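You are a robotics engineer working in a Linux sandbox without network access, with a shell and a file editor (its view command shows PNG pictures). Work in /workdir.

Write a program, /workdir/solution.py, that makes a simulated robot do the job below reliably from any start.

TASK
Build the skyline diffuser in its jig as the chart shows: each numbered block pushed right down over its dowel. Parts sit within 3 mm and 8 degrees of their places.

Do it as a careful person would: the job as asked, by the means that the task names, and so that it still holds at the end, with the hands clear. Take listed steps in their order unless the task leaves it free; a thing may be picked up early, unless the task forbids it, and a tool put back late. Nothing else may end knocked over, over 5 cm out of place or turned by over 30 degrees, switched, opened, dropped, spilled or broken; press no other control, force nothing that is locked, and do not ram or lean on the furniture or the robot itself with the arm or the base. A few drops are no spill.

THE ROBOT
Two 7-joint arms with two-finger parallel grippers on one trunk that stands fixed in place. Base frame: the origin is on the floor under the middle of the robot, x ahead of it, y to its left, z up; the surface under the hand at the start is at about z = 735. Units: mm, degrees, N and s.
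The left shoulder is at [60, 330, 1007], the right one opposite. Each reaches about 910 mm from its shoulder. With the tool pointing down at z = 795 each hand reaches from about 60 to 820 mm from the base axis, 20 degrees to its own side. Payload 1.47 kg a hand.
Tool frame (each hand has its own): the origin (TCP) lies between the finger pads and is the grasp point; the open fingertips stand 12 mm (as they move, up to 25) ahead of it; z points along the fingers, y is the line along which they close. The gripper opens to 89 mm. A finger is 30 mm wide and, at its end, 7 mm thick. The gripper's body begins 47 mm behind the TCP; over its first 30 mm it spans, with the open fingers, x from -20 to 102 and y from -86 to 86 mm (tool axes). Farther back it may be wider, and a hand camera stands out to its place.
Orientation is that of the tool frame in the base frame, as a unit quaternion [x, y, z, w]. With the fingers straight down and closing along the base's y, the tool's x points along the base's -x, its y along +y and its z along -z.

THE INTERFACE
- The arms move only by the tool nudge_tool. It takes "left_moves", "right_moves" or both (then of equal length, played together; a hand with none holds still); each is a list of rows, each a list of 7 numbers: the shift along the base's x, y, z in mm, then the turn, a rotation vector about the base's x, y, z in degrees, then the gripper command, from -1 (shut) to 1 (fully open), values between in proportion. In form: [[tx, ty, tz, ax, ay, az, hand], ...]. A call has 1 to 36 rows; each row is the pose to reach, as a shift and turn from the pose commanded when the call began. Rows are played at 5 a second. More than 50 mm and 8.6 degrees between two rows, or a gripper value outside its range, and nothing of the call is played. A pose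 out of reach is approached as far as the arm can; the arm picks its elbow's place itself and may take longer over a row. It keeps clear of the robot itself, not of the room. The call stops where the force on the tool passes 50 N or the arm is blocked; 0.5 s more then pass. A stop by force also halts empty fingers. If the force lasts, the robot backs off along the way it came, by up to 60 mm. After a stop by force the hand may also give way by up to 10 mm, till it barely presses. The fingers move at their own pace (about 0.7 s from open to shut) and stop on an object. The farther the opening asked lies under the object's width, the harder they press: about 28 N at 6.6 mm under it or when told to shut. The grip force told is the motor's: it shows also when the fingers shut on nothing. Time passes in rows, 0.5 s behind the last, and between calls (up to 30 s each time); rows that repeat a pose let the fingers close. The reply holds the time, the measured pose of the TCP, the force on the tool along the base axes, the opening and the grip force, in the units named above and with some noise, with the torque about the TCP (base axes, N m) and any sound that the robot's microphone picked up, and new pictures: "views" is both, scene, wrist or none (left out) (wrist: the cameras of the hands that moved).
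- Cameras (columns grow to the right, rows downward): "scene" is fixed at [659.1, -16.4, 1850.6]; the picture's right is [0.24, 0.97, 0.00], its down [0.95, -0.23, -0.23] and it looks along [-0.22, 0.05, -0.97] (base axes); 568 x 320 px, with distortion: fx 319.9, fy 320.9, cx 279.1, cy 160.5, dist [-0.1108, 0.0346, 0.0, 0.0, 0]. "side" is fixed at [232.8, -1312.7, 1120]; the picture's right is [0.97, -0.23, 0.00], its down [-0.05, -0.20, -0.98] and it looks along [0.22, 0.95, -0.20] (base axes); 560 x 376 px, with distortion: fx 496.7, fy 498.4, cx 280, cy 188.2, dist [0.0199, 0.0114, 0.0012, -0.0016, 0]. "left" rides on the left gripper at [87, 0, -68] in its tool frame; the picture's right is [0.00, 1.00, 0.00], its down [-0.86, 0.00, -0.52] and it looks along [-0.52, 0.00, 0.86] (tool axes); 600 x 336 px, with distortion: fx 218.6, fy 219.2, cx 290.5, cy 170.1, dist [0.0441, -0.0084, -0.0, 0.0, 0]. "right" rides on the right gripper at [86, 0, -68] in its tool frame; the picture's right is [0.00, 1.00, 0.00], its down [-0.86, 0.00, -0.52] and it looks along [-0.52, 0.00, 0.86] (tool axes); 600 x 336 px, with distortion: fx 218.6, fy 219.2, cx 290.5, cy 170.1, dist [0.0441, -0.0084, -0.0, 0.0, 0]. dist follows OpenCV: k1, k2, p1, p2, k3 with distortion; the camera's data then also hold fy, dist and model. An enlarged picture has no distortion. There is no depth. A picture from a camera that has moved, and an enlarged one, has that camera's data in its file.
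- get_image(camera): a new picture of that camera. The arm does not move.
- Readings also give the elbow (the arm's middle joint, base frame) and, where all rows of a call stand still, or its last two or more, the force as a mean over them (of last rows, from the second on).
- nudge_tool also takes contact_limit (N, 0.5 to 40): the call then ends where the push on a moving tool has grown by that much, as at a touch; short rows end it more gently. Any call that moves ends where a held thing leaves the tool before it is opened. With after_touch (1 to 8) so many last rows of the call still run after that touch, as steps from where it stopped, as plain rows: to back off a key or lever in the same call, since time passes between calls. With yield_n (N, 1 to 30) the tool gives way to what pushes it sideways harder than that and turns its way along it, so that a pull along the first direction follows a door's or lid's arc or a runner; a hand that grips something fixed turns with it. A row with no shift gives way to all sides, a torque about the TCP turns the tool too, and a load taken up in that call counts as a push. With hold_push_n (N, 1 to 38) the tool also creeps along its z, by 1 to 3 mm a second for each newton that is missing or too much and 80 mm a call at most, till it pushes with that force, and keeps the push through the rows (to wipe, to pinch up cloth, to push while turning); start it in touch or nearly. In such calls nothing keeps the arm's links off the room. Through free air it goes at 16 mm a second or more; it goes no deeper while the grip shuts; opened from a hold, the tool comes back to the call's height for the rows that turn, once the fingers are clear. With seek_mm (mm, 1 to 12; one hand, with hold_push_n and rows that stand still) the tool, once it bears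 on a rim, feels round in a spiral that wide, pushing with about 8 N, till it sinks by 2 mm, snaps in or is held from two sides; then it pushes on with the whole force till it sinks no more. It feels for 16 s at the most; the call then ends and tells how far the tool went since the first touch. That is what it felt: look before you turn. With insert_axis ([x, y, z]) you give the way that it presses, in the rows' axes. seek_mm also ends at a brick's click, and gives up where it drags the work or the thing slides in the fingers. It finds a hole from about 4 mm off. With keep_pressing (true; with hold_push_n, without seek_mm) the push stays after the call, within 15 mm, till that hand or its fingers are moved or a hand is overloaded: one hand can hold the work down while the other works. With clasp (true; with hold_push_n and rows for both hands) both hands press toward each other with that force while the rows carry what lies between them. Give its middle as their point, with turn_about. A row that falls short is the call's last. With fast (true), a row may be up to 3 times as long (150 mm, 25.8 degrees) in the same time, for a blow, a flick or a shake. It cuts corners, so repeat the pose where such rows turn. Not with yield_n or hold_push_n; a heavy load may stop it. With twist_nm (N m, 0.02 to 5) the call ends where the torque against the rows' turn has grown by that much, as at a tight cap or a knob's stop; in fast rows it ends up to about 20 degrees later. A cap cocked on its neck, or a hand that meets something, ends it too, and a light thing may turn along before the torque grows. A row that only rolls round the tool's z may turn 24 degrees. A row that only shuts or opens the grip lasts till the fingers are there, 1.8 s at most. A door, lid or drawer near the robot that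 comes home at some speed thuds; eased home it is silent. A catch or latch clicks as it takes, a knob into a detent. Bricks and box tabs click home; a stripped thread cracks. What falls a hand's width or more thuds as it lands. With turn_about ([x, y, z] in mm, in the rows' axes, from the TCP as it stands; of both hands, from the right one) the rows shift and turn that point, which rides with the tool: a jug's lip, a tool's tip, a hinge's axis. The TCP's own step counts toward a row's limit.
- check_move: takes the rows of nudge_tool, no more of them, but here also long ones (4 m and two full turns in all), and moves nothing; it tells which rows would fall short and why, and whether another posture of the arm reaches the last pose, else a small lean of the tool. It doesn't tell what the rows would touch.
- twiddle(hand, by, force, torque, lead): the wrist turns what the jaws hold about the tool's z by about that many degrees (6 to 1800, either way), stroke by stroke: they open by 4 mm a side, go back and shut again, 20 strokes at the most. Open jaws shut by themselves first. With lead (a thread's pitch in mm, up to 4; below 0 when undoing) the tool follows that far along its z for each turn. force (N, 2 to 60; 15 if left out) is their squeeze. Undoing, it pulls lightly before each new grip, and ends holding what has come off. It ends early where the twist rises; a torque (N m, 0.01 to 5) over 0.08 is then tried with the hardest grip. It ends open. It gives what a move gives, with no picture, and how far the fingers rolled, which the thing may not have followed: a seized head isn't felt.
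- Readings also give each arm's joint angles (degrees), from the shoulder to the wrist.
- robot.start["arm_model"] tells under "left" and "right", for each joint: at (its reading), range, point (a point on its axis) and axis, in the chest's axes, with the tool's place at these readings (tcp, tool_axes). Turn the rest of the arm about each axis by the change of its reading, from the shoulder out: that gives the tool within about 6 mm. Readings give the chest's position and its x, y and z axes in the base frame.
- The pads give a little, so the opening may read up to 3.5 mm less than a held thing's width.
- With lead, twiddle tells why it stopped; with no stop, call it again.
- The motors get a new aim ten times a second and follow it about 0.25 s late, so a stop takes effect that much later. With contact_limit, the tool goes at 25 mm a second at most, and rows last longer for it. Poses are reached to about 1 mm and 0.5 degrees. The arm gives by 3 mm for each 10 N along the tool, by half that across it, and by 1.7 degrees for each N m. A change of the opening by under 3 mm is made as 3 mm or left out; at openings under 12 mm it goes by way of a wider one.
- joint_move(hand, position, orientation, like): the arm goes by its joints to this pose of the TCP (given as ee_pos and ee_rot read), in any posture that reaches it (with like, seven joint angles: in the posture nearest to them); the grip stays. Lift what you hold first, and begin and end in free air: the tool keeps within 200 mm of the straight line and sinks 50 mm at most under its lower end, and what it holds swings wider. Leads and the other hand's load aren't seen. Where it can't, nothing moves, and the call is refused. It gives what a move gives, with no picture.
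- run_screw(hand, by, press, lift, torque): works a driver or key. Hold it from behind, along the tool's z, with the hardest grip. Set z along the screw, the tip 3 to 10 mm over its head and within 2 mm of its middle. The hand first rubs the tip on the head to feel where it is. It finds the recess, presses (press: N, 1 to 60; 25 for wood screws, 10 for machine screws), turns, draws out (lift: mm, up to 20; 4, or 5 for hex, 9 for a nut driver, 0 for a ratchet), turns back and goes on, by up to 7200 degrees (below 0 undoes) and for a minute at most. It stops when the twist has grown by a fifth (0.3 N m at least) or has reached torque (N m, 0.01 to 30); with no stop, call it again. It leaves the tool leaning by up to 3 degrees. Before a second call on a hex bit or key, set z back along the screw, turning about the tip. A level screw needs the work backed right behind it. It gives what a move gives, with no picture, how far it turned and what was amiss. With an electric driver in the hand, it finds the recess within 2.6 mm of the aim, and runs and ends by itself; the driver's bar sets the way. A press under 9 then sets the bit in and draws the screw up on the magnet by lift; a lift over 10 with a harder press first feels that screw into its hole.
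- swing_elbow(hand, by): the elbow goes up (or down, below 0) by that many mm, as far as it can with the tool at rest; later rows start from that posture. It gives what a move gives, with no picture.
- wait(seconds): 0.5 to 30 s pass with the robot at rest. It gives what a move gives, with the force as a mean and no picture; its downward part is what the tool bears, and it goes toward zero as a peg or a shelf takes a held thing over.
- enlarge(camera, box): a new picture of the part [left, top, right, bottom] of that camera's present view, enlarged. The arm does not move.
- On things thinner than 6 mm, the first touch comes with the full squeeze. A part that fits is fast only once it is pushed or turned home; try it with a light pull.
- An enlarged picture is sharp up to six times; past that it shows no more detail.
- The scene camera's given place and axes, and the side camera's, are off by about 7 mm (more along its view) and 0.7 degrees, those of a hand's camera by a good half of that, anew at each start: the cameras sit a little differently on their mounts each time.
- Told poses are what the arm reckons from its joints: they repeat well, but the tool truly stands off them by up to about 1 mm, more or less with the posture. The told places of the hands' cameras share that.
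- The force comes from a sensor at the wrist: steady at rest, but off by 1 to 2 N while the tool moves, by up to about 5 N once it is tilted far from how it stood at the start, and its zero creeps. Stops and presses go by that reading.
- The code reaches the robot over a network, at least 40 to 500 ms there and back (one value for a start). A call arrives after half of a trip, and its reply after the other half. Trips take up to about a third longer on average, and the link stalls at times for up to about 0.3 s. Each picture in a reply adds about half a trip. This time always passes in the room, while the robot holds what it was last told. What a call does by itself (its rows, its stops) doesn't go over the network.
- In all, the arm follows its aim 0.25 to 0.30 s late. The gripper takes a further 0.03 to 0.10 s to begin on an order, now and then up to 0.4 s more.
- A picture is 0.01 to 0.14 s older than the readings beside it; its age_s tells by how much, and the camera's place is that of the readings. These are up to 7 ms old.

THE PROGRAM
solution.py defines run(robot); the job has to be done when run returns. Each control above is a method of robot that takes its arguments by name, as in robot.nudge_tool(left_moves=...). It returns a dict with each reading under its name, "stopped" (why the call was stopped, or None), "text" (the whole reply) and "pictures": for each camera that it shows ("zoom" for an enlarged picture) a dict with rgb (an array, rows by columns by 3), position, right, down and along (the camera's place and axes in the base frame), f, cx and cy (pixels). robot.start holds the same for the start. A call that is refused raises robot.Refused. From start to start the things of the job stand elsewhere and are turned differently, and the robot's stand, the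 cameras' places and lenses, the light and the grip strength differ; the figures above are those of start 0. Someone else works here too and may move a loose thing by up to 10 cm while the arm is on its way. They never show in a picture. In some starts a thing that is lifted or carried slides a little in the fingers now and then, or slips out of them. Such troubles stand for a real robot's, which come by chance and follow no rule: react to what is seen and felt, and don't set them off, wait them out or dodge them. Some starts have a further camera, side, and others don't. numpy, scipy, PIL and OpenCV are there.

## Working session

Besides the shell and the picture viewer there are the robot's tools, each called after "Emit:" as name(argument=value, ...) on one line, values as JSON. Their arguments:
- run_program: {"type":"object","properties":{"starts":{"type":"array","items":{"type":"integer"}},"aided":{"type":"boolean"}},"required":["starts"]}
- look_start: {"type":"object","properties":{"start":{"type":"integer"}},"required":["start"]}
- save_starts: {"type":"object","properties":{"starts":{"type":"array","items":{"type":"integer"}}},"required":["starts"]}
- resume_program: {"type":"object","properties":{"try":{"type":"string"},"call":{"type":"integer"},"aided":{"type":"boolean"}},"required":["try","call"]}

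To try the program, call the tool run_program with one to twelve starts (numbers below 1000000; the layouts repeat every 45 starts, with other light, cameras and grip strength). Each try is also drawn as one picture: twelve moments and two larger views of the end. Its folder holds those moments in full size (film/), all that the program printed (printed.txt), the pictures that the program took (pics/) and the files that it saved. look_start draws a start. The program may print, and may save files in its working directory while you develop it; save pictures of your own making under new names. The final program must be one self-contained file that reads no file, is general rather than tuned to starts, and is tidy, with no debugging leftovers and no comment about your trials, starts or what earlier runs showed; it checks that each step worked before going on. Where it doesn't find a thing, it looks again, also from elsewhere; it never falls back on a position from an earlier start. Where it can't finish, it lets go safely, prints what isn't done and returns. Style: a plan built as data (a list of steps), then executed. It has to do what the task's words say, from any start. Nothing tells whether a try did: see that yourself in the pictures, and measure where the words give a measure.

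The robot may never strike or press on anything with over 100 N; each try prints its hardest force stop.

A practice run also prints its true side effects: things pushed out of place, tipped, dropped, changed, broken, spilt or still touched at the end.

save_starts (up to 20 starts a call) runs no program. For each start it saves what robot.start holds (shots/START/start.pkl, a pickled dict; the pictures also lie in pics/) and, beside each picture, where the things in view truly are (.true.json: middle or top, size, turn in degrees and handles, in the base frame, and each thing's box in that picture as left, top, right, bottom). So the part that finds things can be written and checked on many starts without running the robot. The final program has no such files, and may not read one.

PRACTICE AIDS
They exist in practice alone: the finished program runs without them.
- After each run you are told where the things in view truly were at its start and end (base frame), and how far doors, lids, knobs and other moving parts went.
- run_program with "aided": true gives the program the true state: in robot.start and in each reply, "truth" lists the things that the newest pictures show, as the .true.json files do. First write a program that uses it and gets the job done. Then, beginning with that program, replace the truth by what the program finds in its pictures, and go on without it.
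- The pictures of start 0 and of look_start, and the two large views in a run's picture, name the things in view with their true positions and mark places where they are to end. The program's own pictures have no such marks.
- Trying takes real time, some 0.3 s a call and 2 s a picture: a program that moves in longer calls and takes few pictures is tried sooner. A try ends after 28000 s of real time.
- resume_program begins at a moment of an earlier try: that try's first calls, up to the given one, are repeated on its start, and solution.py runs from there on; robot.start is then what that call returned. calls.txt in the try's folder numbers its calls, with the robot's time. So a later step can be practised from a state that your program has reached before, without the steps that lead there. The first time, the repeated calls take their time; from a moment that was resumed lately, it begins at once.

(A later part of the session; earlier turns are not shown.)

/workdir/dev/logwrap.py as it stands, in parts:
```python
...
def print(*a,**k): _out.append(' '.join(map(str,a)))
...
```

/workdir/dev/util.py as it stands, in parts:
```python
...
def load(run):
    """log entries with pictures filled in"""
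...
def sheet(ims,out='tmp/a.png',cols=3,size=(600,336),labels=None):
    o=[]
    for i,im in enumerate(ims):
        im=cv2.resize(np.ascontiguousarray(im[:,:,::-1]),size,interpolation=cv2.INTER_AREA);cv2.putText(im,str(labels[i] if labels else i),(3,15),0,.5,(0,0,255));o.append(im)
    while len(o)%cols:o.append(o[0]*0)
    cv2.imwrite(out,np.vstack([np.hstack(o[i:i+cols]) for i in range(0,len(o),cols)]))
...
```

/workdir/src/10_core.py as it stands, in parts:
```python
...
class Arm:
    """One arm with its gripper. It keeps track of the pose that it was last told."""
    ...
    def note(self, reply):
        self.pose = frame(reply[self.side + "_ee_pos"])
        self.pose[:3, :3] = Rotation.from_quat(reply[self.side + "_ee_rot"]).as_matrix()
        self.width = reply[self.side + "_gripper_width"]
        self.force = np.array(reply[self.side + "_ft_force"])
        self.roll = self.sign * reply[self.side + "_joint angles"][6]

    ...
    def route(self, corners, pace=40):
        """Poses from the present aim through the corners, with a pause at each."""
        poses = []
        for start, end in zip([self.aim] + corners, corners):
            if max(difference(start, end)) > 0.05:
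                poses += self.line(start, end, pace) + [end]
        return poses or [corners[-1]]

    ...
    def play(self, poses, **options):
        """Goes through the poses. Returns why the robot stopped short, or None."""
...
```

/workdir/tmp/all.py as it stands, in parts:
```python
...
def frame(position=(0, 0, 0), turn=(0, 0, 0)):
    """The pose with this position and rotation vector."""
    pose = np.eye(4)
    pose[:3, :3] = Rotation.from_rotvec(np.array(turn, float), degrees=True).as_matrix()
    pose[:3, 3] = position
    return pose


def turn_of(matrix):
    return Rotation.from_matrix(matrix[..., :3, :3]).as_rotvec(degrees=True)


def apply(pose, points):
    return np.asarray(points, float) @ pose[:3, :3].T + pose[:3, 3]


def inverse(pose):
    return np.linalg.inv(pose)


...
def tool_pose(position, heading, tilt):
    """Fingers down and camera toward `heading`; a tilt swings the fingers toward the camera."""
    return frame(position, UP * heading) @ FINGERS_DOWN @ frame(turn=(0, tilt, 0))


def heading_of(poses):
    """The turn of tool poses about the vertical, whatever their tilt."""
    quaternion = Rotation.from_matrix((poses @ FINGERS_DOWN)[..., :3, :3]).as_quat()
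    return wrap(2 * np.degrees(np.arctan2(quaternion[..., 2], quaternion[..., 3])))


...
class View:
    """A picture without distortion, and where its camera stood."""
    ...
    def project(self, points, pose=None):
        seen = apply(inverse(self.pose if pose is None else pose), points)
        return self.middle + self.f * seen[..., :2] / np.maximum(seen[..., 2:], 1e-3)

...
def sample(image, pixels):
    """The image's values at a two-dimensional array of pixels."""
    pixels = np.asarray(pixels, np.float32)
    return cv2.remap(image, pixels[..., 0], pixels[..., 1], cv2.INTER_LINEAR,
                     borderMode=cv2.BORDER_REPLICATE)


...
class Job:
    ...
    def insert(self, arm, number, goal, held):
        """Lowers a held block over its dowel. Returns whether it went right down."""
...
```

```bash
cd /workdir && cat > dev/joints.py <<'E'
import pickle,sys,numpy as np
sys.path.insert(0,'dev');from util import *
globals().update(src())
np.set_printoptions(suppress=True,precision=0,linewidth=200)
L=pickle.load(open(sys.argv[1]+'/log.pkl','rb'));h=sys.argv[2];a=int(sys.argv[3]);b=int(sys.argv[4])
for i,(n,k,r) in enumerate(L):
    if a<=i<=b and isinstance(r,dict) and (i==0 or h+'_moves' in k or k.get('hand')==h):
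        P=frame(r[h+'_ee_pos']);P[:3,:3]=Rotation.from_quat(r[h+'_ee_rot']).as_matrix()
        hd=heading_of(P);t=turn_of(inverse(tool_pose(0,hd,0))@P)
        print(i,n[:5],P[:3,3],'hd %.0f tilt %.0f'%(hd,t[1]),np.array(r[h+'_joint angles']),'elb',np.array(r[h+'_elbow']))
E
python3 dev/joints.py runs/015_start17 right 0 44; python3 dev/joints.py runs/015_start23 left 130 207 | awk 'NR%2==0'
```

```text
0 start [ 444. -129. 1001.] hd -180 tilt -0 [  47.   -8.  -18.  120.   -3.   68. -150.] elb [  76. -337. 1304.]
2 nudge [ 444. -128. 1060.] hd -180 tilt -0 [  47.   -9.  -17.  111.   -3.   78. -150.] elb [  73. -339. 1304.]
3 nudge [ 475. -276. 1060.] hd 25 tilt 27 [ 14. -31.  -9. 139.   5.  46. -22.] elb [ -41. -365. 1285.]
4 nudge [ 480. -300. 1060.] hd 0 tilt 31 [  2. -34.   2. 144.  -2.  38.   5.] elb [ -59. -332. 1280.]
8 nudge [ 330. -430. 1080.] hd 0 tilt 15 [ -4. -52. -13. 142.  -7.  74. -13.] elb [-140. -328. 1228.]
20 nudge [ 520.  -24. 1008.] hd 23 tilt 24 [ 12.  -1.  22. 120.  -7.  38.  16.] elb [  98. -301. 1301.]
22 nudge [ 599. -208. 1008.] hd 23 tilt 24 [  2.  -1.   9. 120.   8.  38. -17.] elb [ 107. -320. 1301.]
24 nudge [ 590. -103.  934.] hd -76 tilt -4 [ 13.   8.  10. 121.  -3.  26. 102.] elb [ 150. -300. 1289.]
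26 nudge [ 590. -104.  934.] hd 23 tilt 24 [  2.   9.  21. 121.  -7.  27.   5.] elb [ 153. -307. 1289.]
28 nudge [ 590. -104.  934.] hd 123 tilt -4 [ -9.  10.  33. 122. -11.  26. -92.] elb [ 157. -317. 1288.]
30 nudge [ 642. -258. 1041.] hd -0 tilt 60 [-42.   5.  65. 130.  63. -25. -53.] elb [ 129. -328. 1297.]
32 nudge [ 538. -348. 1047.] hd 0 tilt 31 [ -78.   15.   90.  102.  154.  -49. -160.] elb [ 127. -394. 1290.]
34 nudge [ 688. -348. 1046.] hd 0 tilt 31 [ -24.   49.   64.   50.  126.  -71. -159.] elb [ 295. -385. 1182.]
36 nudge [ 330. -430. 1080.] hd -0 tilt 15 [-116.   45.  136.  120.  143.  -81. -153.] elb [  13. -510. 1239.]
42 nudge [525.  64. 889.] hd 62 tilt 15 [  17.   81.  102.   49.   88.  -90. -176.] elb [ 321. -198. 1062.]
43 nudge [525.  65. 888.] hd 62 tilt 15 [  17.   81.  102.   49.   88.  -90. -175.] elb [ 321. -198. 1062.]
158 nudge [506. 209. 838.] hd -74 tilt 15 [-12.   7.  23. 135.  19.  34. -79.] elb [ 147.  327. 1292.]
162 nudge [607. -55. 994.] hd -90 tilt 14 [ 12.  37.  30.  68.  -6.  70. -52.] elb [ 263.  260. 1213.]
165 nudge [608. -55. 850.] hd -90 tilt 15 [ 11.  44.  28.  82.  -8.  50. -54.] elb [ 286.  260. 1188.]
167 nudge [607. -56. 930.] hd -90 tilt 15 [ 11.  39.  29.  76.  -6.  60. -54.] elb [ 270.  263. 1207.]
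172 nudge [671. 157. 849.] hd -19 tilt 45 [  0.  29.  19. 125.  16. -18. -23.] elb [ 246.  312. 1239.]
176 nudge [ 556. -143.  985.] hd 0 tilt 45 [ 88.  32. -45.  97. -24.  33.  70.] elb [ 105.  147. 1237.]
179 nudge [ 558. -142.  861.] hd 0 tilt 45 [ 86.  44. -44. 100. -24.  20.  79.] elb [ 114.  102. 1190.]
181 nudge [ 556. -142.  933.] hd 0 tilt 45 [ 87.  36. -45.  99. -25.  27.  74.] elb [ 108.  130. 1222.]
199 nudge [562.  83. 959.] hd 23 tilt 15 [ 151.  -26. -110.  105.  -43.   64.   79.] elb [ 212.  358. 1262.]
204 nudge [561.  83. 878.] hd 23 tilt 15 [ 155.  -32. -117.  111.  -52.   56.   86.] elb [ 241.  362. 1241.]
207 nudge [ 534.  -75. 1036.] hd 7 tilt 15 [175. -52. -93.  77. -67.  93.  80.] elb [ 294.  297. 1187.]
```

```bash
cd /workdir && tail -5 runs/015_start17/calls.txt | cut -c1-200; cp solution.py tmp/base015.py; cat src/10_core.py src/20_view.py > solution.py; cat >> solution.py <<'E'

def run(robot):
    np.set_printoptions(suppress=True,precision=0,linewidth=200)
    st=dict(robot.start)
    r=robot.nudge_tool(right_moves=[[0,0,0,0,0,0,1]],views="none")
    def pose(r,h):
        P=frame(r[h+'_ee_pos']);P[:3,:3]=Rotation.from_quat(r[h+'_ee_rot']).as_matrix();return P
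    print(r['right_joint angles'],r['right_ee_pos'])
    rows=[[228.2,577.4,0,0,0,72.4,0.3],[228.2,577.4,-222.6,0,0,72.4,0.3],[228.2,577.4,-300,0,0,72.4,0.3]]
    c=robot.check_move(right_moves=rows);print({k:v for k,v in c.items()})
    c=robot.check_move(right_moves=[[20,0,0,0,0,0,1]]);print({k:v for k,v in c.items()})
    for h in ('right','left'):
        try:
            r2=robot.joint_move(hand=h,position=r[h+'_ee_pos'],orientation=r[h+'_ee_rot'],like=[0,-50,0,140,0,75,0]);print(r2['t']-r['t'],r2[h+'_joint angles'],r2[h+'_ee_pos'],r2['stopped'],[l for l in r2['text'].split('\n') if ':' not in l[:22]]);r=r2
        except robot.Refused as e: print('refused',e)
    c=robot.check_move(right_moves=rows);print({k:v for k,v in c.items()})
E
```

```text
39 87.8 s nudge_tool
40 87.8 s enlarge
41 91.1 s nudge_tool
42 95.0 s nudge_tool
43 95.8 s nudge_tool
```

Emit:
resume_program(try="015_start17", call=41)

```text
start 17: the program ran to its end; ended at 94 s after 6 calls; force stops 0; side effects: none; picture: runs/016_start17/film.png
truly, at the start (base frame, mm): birch diffuser block middle [570.0, 267.0, 790.0], turned 118.0 degrees; birch diffuser block middle [557.0, 153.0, 750.0], turned -107.0 degrees; walnut diffuser block middle [525.0, 44.0, 785.0], turned 44.0 degrees; cherry diffuser block middle [540.0, -210.0, 755.0], turned 59.0 degrees; oak diffuser block middle [572.0, -397.0, 780.0], turned -119.0 degrees; oak diffuser block middle [650.0, -483.0, 760.0], turned -16.0 degrees; oak diffuser block middle [638.0, 363.0, 800.0], turned 14.0 degrees; walnut diffuser block middle [693.0, 203.0, 805.0], turned -148.0 degrees; cherry diffuser block middle [780.0, 166.0, 795.0], turned 53.0 degrees; birch diffuser block middle [762.0, -224.0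, 770.0], turned -116.0 degrees; walnut diffuser block middle [626.0, -320.0, 765.0], turned -93.0 degrees; cherry diffuser block middle [758.0, -449.0, 775.0], turned -45.0 degrees; diffuser board middle [655.0, -70.0, 747.0], turned -90.0 degrees
truly, at the end (base frame, mm): birch diffuser block middle [570.0, 267.0, 790.0], turned 118.0 degrees; birch diffuser block middle [557.0, 153.0, 750.0], turned -107.0 degrees; walnut diffuser block middle [525.0, 44.0, 785.0], turned 44.0 degrees; cherry diffuser block middle [540.0, -210.0, 755.0], turned 59.0 degrees; oak diffuser block middle [572.0, -397.0, 780.0], turned -119.0 degrees; oak diffuser block middle [650.0, -483.0, 760.0], turned -16.0 degrees; oak diffuser block middle [638.0, 363.0, 800.0], turned 14.0 degrees; walnut diffuser block middle [693.0, 203.0, 805.0], turned -148.0 degrees; cherry diffuser block middle [780.0, 166.0, 795.0], turned 53.0 degrees; birch diffuser block middle [762.0, -224.0, 770.0], turned -116.0 degrees; walnut diffuser block middle [626.0, -320.0, 765.0], turned -93.0 degrees; cherry diffuser block middle [758.0, -449.0, 775.0], turned -45.0 degrees
[-115.9, 45.4, 135.5, 120.1, 143.0, -81.4, -153.1] [330.1, -429.7, 1080.2]
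{'stopped': None, 'text': 'right hand would fall short: row 1, 2, 3 (row 1: joint 6, 7 at its end (1 is at the shoulder); short by 168.0 mm and 20.0 degrees; another posture of the arm reaches the last pose)', 'right hand would fall short': 'row 1, 2, 3 (row 1: joint 6, 7 at its end (1 is at the shoulder); short by 168.0 mm and 20.0 degrees; another posture of the arm reaches the last pose)', 'pictures': {}}
{'stopped': None, 'text': 'every row is in reach', 'every row is in reach': '', 'pictures': {}}
refused it found no way there; nothing moved
2.0 [-4.2, -51.8, -13.2, 142.0, -6.8, 74.2, -12.7] [330.3, 429.7, 1080.3] None []
{'stopped': None, 'text': 'right hand would fall short: row 1, 2, 3 (row 1: joint 6, 7 at its end (1 is at the shoulder); short by 168.0 mm and 20.0 degrees; another posture of the arm reaches the last pose)', 'right hand would fall short': 'row 1, 2, 3 (row 1: joint 6, 7 at its end (1 is at the shoulder); short by 168.0 mm and 20.0 degrees; another posture of the arm reaches the last pose)', 'pictures': {}}
```

```bash
cd /workdir && cat src/10_core.py src/20_view.py > solution.py; cat >> solution.py <<'E'

def run(robot):
    np.set_printoptions(suppress=True,precision=0,linewidth=200)
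    h='right'
    r=robot.nudge_tool(right_moves=[[0,0,0,0,0,0,1]],views="none")
    arm=Arm.__new__(Arm);arm.robot=robot;arm.side=h;arm.sign=-1;arm.shoulder=np.array([60,-330,1007.]);arm.note(r);arm.aim=arm.pose;arm.opening=89
    def jm(P,like):
        try:
            r2=robot.joint_move(hand=h,position=P[:3,3].tolist(),orientation=Rotation.from_matrix(P[:3,:3]).as_quat().tolist(),like=like);print(r2['t'],r2[h+'_joint angles'],r2[h+'_ee_pos'],r2['stopped']);arm.note(r2);arm.aim=arm.pose;return True
        except robot.Refused as e: print('refused',e)
    L=[0,-20,0,130,0,40,0]
    done=False
    for tilt in (15,30,45,60,75):
        P=tool_pose((400+2*tilt,-400,1100),0,tilt)
        print('direct',tilt)
        if jm(P,L): break
        arm.play(arm.route([P]));r=robot.wait(seconds=0.5);print(tilt,r[h+'_joint angles'],r[h+'_ee_pos'])
        if jm(P,L): break
    jm(tool_pose((330,-430,1080),0,15),L)
E
```

```text
(no output)
```

Emit:
resume_program(try="015_start17", call=41)

```text
start 17: the program ran to its end; ended at 100 s after 3 calls; force stops 0; side effects: none; picture: runs/017_start17/film.png
truly, at the start (base frame, mm): birch diffuser block middle [570.0, 267.0, 790.0], turned 118.0 degrees; birch diffuser block middle [557.0, 153.0, 750.0], turned -107.0 degrees; walnut diffuser block middle [525.0, 44.0, 785.0], turned 44.0 degrees; cherry diffuser block middle [540.0, -210.0, 755.0], turned 59.0 degrees; oak diffuser block middle [572.0, -397.0, 780.0], turned -119.0 degrees; oak diffuser block middle [650.0, -483.0, 760.0], turned -16.0 degrees; oak diffuser block middle [638.0, 363.0, 800.0], turned 14.0 degrees; walnut diffuser block middle [693.0, 203.0, 805.0], turned -148.0 degrees; cherry diffuser block middle [780.0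, 166.0, 795.0], turned 53.0 degrees; birch diffuser block middle [762.0, -224.0, 770.0], turned -116.0 degrees; walnut diffuser block middle [626.0, -320.0, 765.0], turned -93.0 degrees; cherry diffuser block middle [758.0, -449.0, 775.0], turned -45.0 degrees; diffuser board middle [655.0, -70.0, 747.0], turned -90.0 degrees
truly, at the end (base frame, mm): birch diffuser block middle [570.0, 267.0, 790.0], turned 118.0 degrees; birch diffuser block middle [557.0, 153.0, 750.0], turned -107.0 degrees; walnut diffuser block middle [525.0, 44.0, 785.0], turned 44.0 degrees; cherry diffuser block middle [540.0, -210.0, 755.0], turned 59.0 degrees; oak diffuser block middle [572.0, -397.0, 780.0], turned -119.0 degrees; oak diffuser block middle [650.0, -483.0, 760.0], turned -16.0 degrees; oak diffuser block middle [638.0, 363.0, 800.0], turned 14.0 degrees; walnut diffuser block middle [693.0, 203.0, 805.0], turned -148.0 degrees; cherry diffuser block middle [780.0, 166.0, 795.0], turned 53.0 degrees; birch diffuser block middle [762.0, -224.0, 770.0], turned -116.0 degrees; walnut diffuser block middle [626.0, -320.0, 765.0], turned -93.0 degrees; cherry diffuser block middle [758.0, -449.0, 775.0], turned -45.0 degrees
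direct 15
97.8 [-3.3, -32.0, -7.0, 128.7, -0.9, 68.3, -9.6] [429.8, -399.9, 1100.1] None
99.7 [-16.5, -50.0, -5.4, 142.0, 1.0, 73.9, -20.6] [330.4, -429.8, 1079.7] None
```

```bash
cd /workdir && cat > tmp/t15.py <<'E'
import sys;sys.path.insert(0,'dev');from util import *
ims=[];lab=[]
for r in ('015_start13','015_start18','015_start16','015_start23'):
    L=load('runs/'+r);P=[(i,p,x[2]) for i,x in enumerate(L) if i and isinstance(x[2],dict) for p in x[2]['pictures'].values()]
    for i,p,rep in P[-3:]:
        im=pic(p)['rgb'];ims.append(im);lab.append(f'{r[4:]} {i} {im.shape}')
    n={'13':90,'18':40,'16':40,'23':140}[r[-2:]]
    for i,p,rep in P[::-1]:
        t=[t for t in rep.get('truth',[]) if 'block' in t['name'] and (t.get('size',[0,0,0])[2]==n or t['centre'][2]<760)]
        if t: print(r,t);break
sheet(ims,cols=3,size=(600,400),labels=lab)
E
python3 tmp/t15.py
```

```text
015_start13 [{'name': 'oak diffuser block', 'centre': [600.0, -296.0, 755.0], 'size': [40.0, 40.0, 90.0], 'yaw': -139.0, 'tilt': 90, 'foot_top_z': [735.0, 775.0]}]
015_start18 [{'name': 'cherry diffuser block', 'centre': [495.0, -88.0, 755.0], 'size': [40.0, 40.0, 40.0], 'yaw': -42.0, 'tilt': 90, 'foot_top_z': [735.0, 775.0]}]
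015_start16 [{'name': 'cherry diffuser block', 'centre': [586.0, -112.0, 767.0], 'size': [40.0, 40.0, 40.0], 'yaw': 163.0, 'tilt': 90, 'foot_top_z': [747.0, 787.0]}]
015_start23 [{'name': 'walnut diffuser block', 'centre': [537.0, 58.0, 755.0], 'size': [40.0, 40.0, 140.0], 'yaw': -140.0, 'tilt': 90, 'foot_top_z': [735.0, 775.0]}]
```

View /workdir/tmp/a.png

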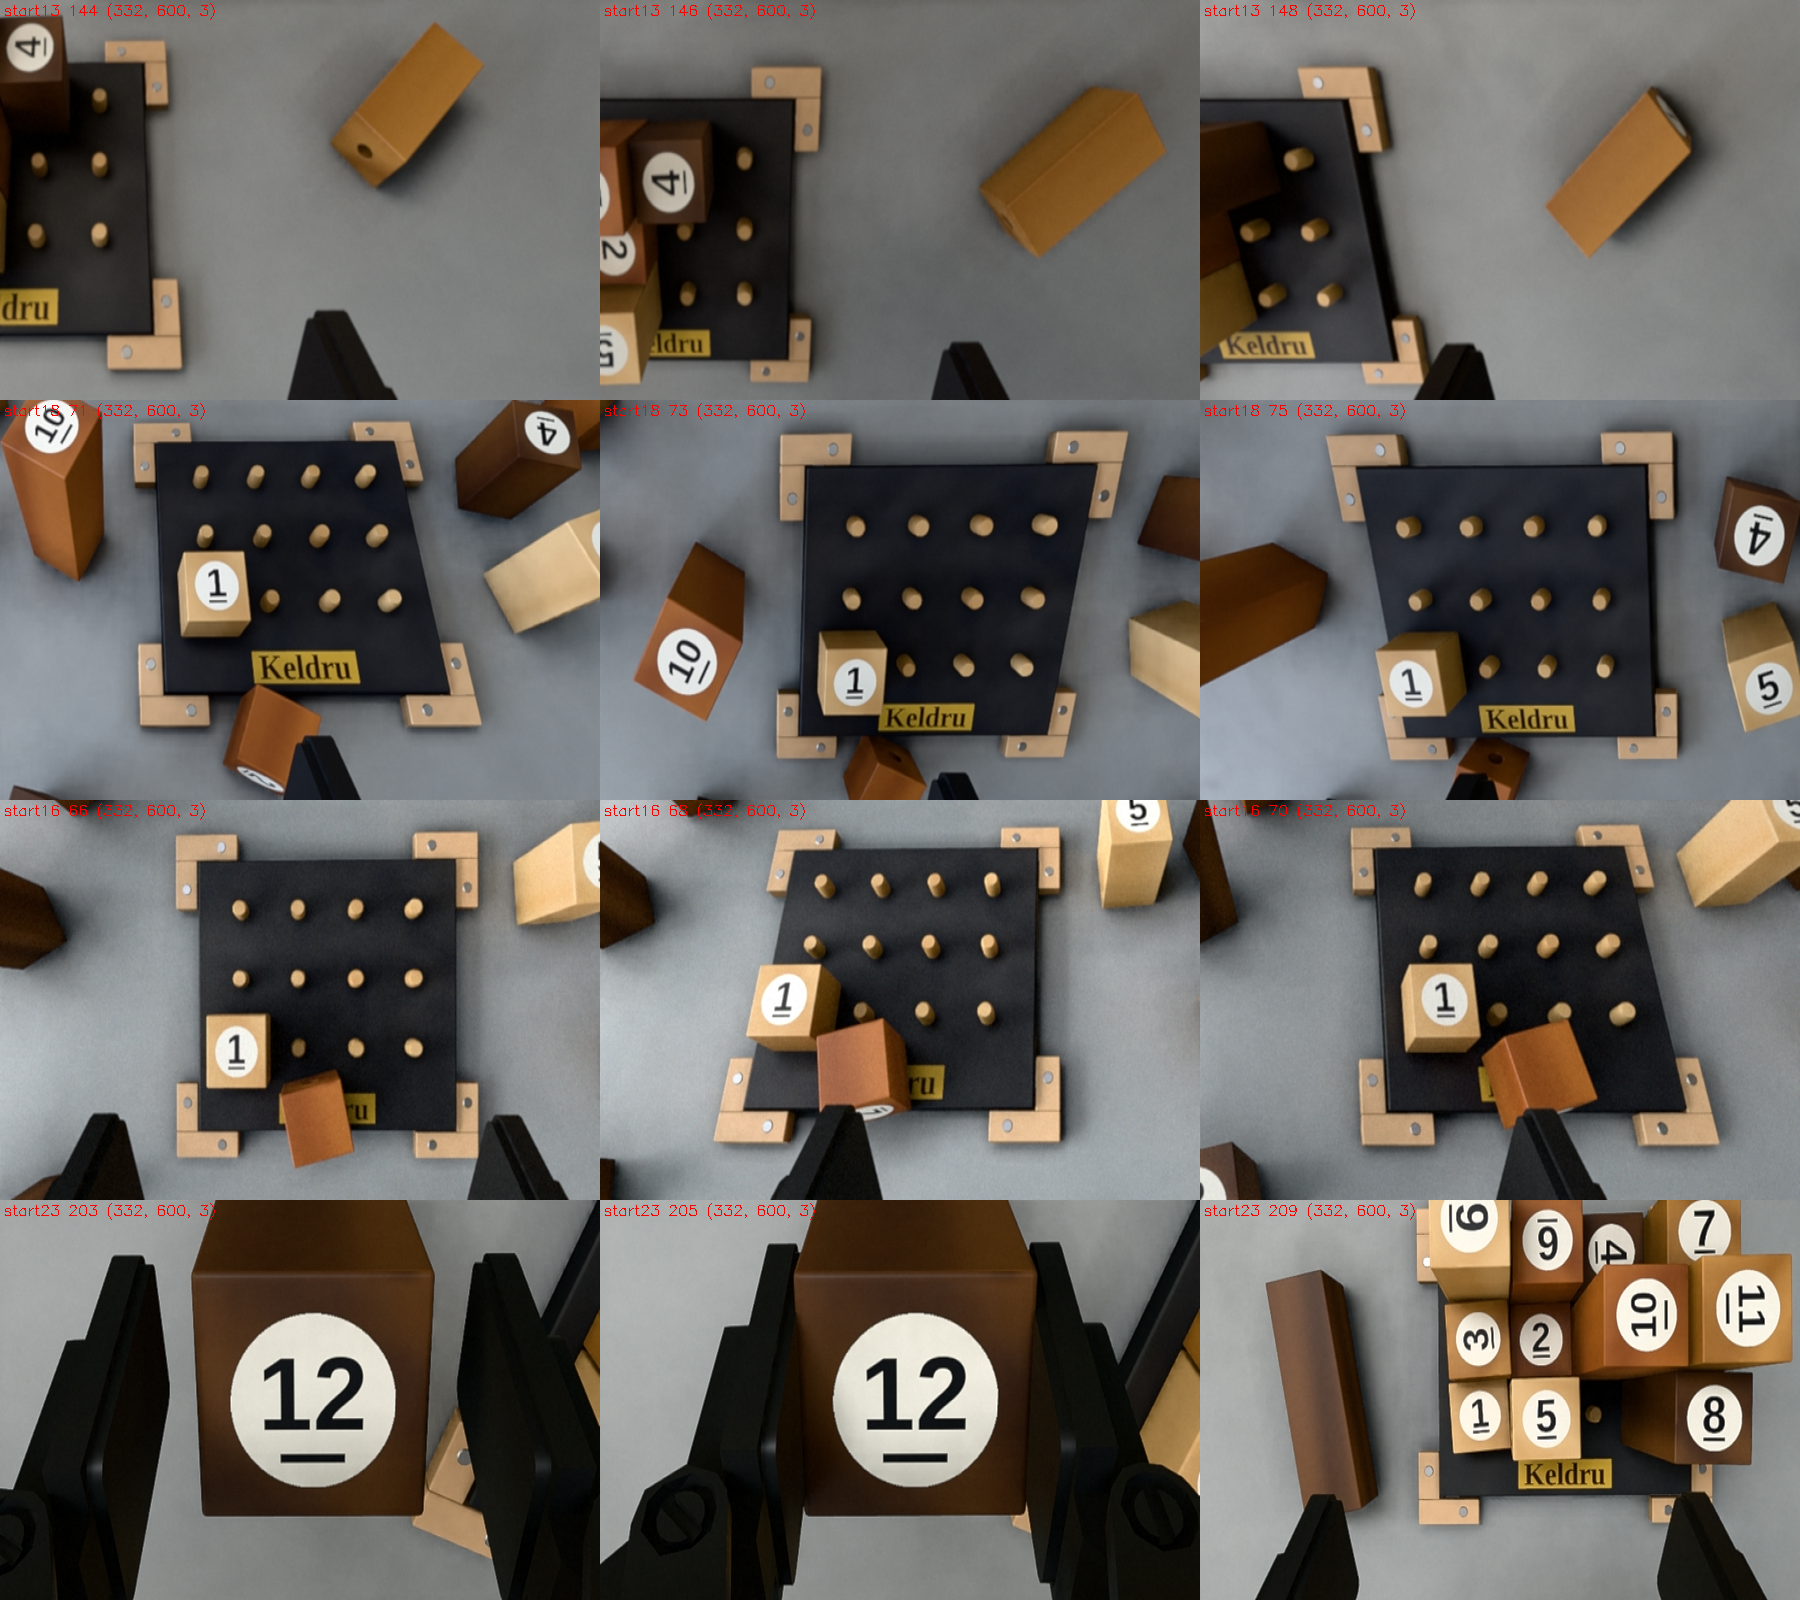

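```bash
cd /workdir && cat > tmp/t16.py <<'E'
import sys;sys.path.insert(0,'dev');from util import *
globals().update(src())
L=load('runs/015_start21');P=[(i,p) for i,x in enumerate(L) if i and isinstance(x[2],dict) for p in x[2]['pictures'].values()]
txt=open('runs/015_start21/out.txt').read().split('\n');print(txt[:2])
import re
v=[float(x) for x in re.findall(r'-?\d+\.\d*',txt[1])];board=frame(v[:3],v[3:6]);me=frame(v[6:9],v[9:12])
ims=[]
for i,p in P:
    if i in (20,22) :
        view=View(pic(p),me)
        y,x=np.meshgrid(np.arange(130,-130,-1/3),np.arange(130,-130,-1/3))
        im=sample(view.rgb,view.project(apply(board,np.dstack([x,y,0*x]))))
        for t in range(-120,121,10):
            c=int((130-t)*3);im[c,::(1 if t%50==0 else 6)]=(0,255,0);im[::(1 if t%50==0 else 6),c]=(0,255,0)
        ims.append(im)
print([i for i,p in P][:24])
sheet(ims,cols=2,size=(780,780))
E
python3 tmp/t16.py
```

```text
['left board [616.2  28.2 747.1] [0.  0.  0.3] mount [-0.4  6.1  7.7] [-0.16  0.03 -0.27]', 'right board [616.2  31.6 747.5] [0.   0.   0.09] mount [-0.4 -4.3  6.7] [-0.26  0.03  0.07]']
[5, 10, 12, 14, 16, 18, 21, 23, 25, 27, 29, 31, 33, 35, 38, 40, 41, 43, 45, 48, 52, 54, 55, 57]Traceback (most recent call last):
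  File "/workdir/tmp/t16.py", line 17, in <module>
    sheet(ims,cols=2,size=(780,780))
    ~~~~~^^^^^^^^^^^^^^^^^^^^^^^^^^^
  File "/workdir/dev/util.py", line 21, in sheet
    cv2.imwrite(out,np.vstack([np.hstack(o[i:i+cols]) for i in range(0,len(o),cols)]))
                    ~~~~~~~~~^^^^^^^^^^^^^^^^^^^^^^^^^^^^^^^^^^^^^^^^^^^^^^^^^^^^^^^^
    return _nx.concatenate(arrs, 0, dtype=dtype, casting=casting)
           ~~~~~~~~~~~~~~~^^^^^^^^^^^^^^^^^^^^^^^^^^^^^^^^^^^^^^^
ValueError: need at least one array to concatenate
```

View /workdir/tmp/a.png

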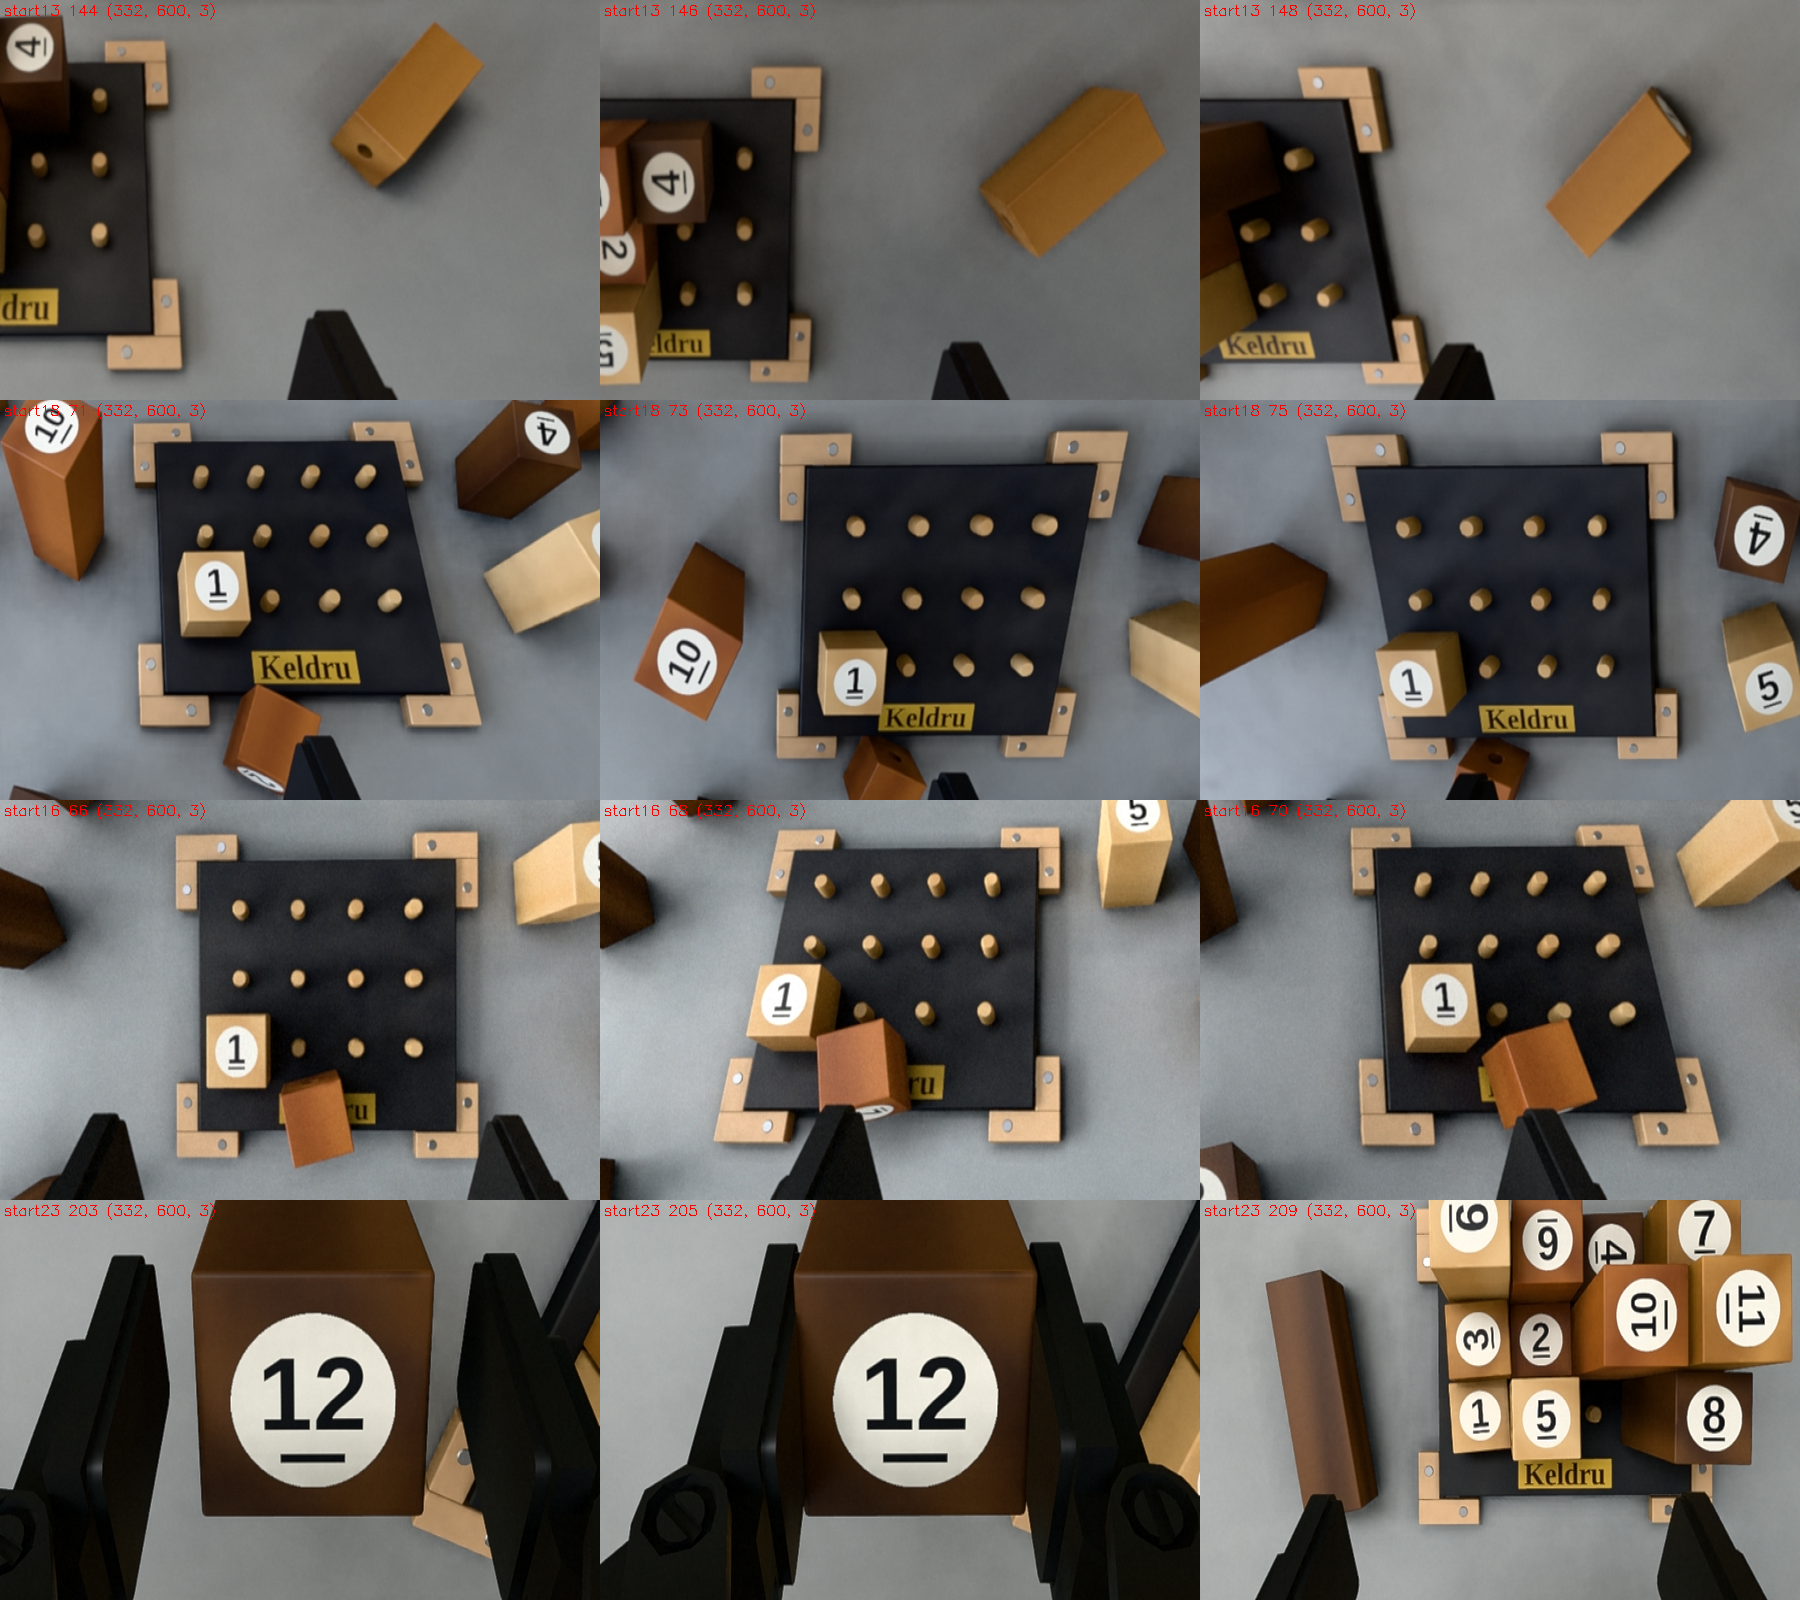

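```bash
cd /workdir && sed -i 's/i in (20,22)/i in (21,23)/' tmp/t16.py && python3 tmp/t16.py >/dev/null && echo ok
```

```text
ok
```

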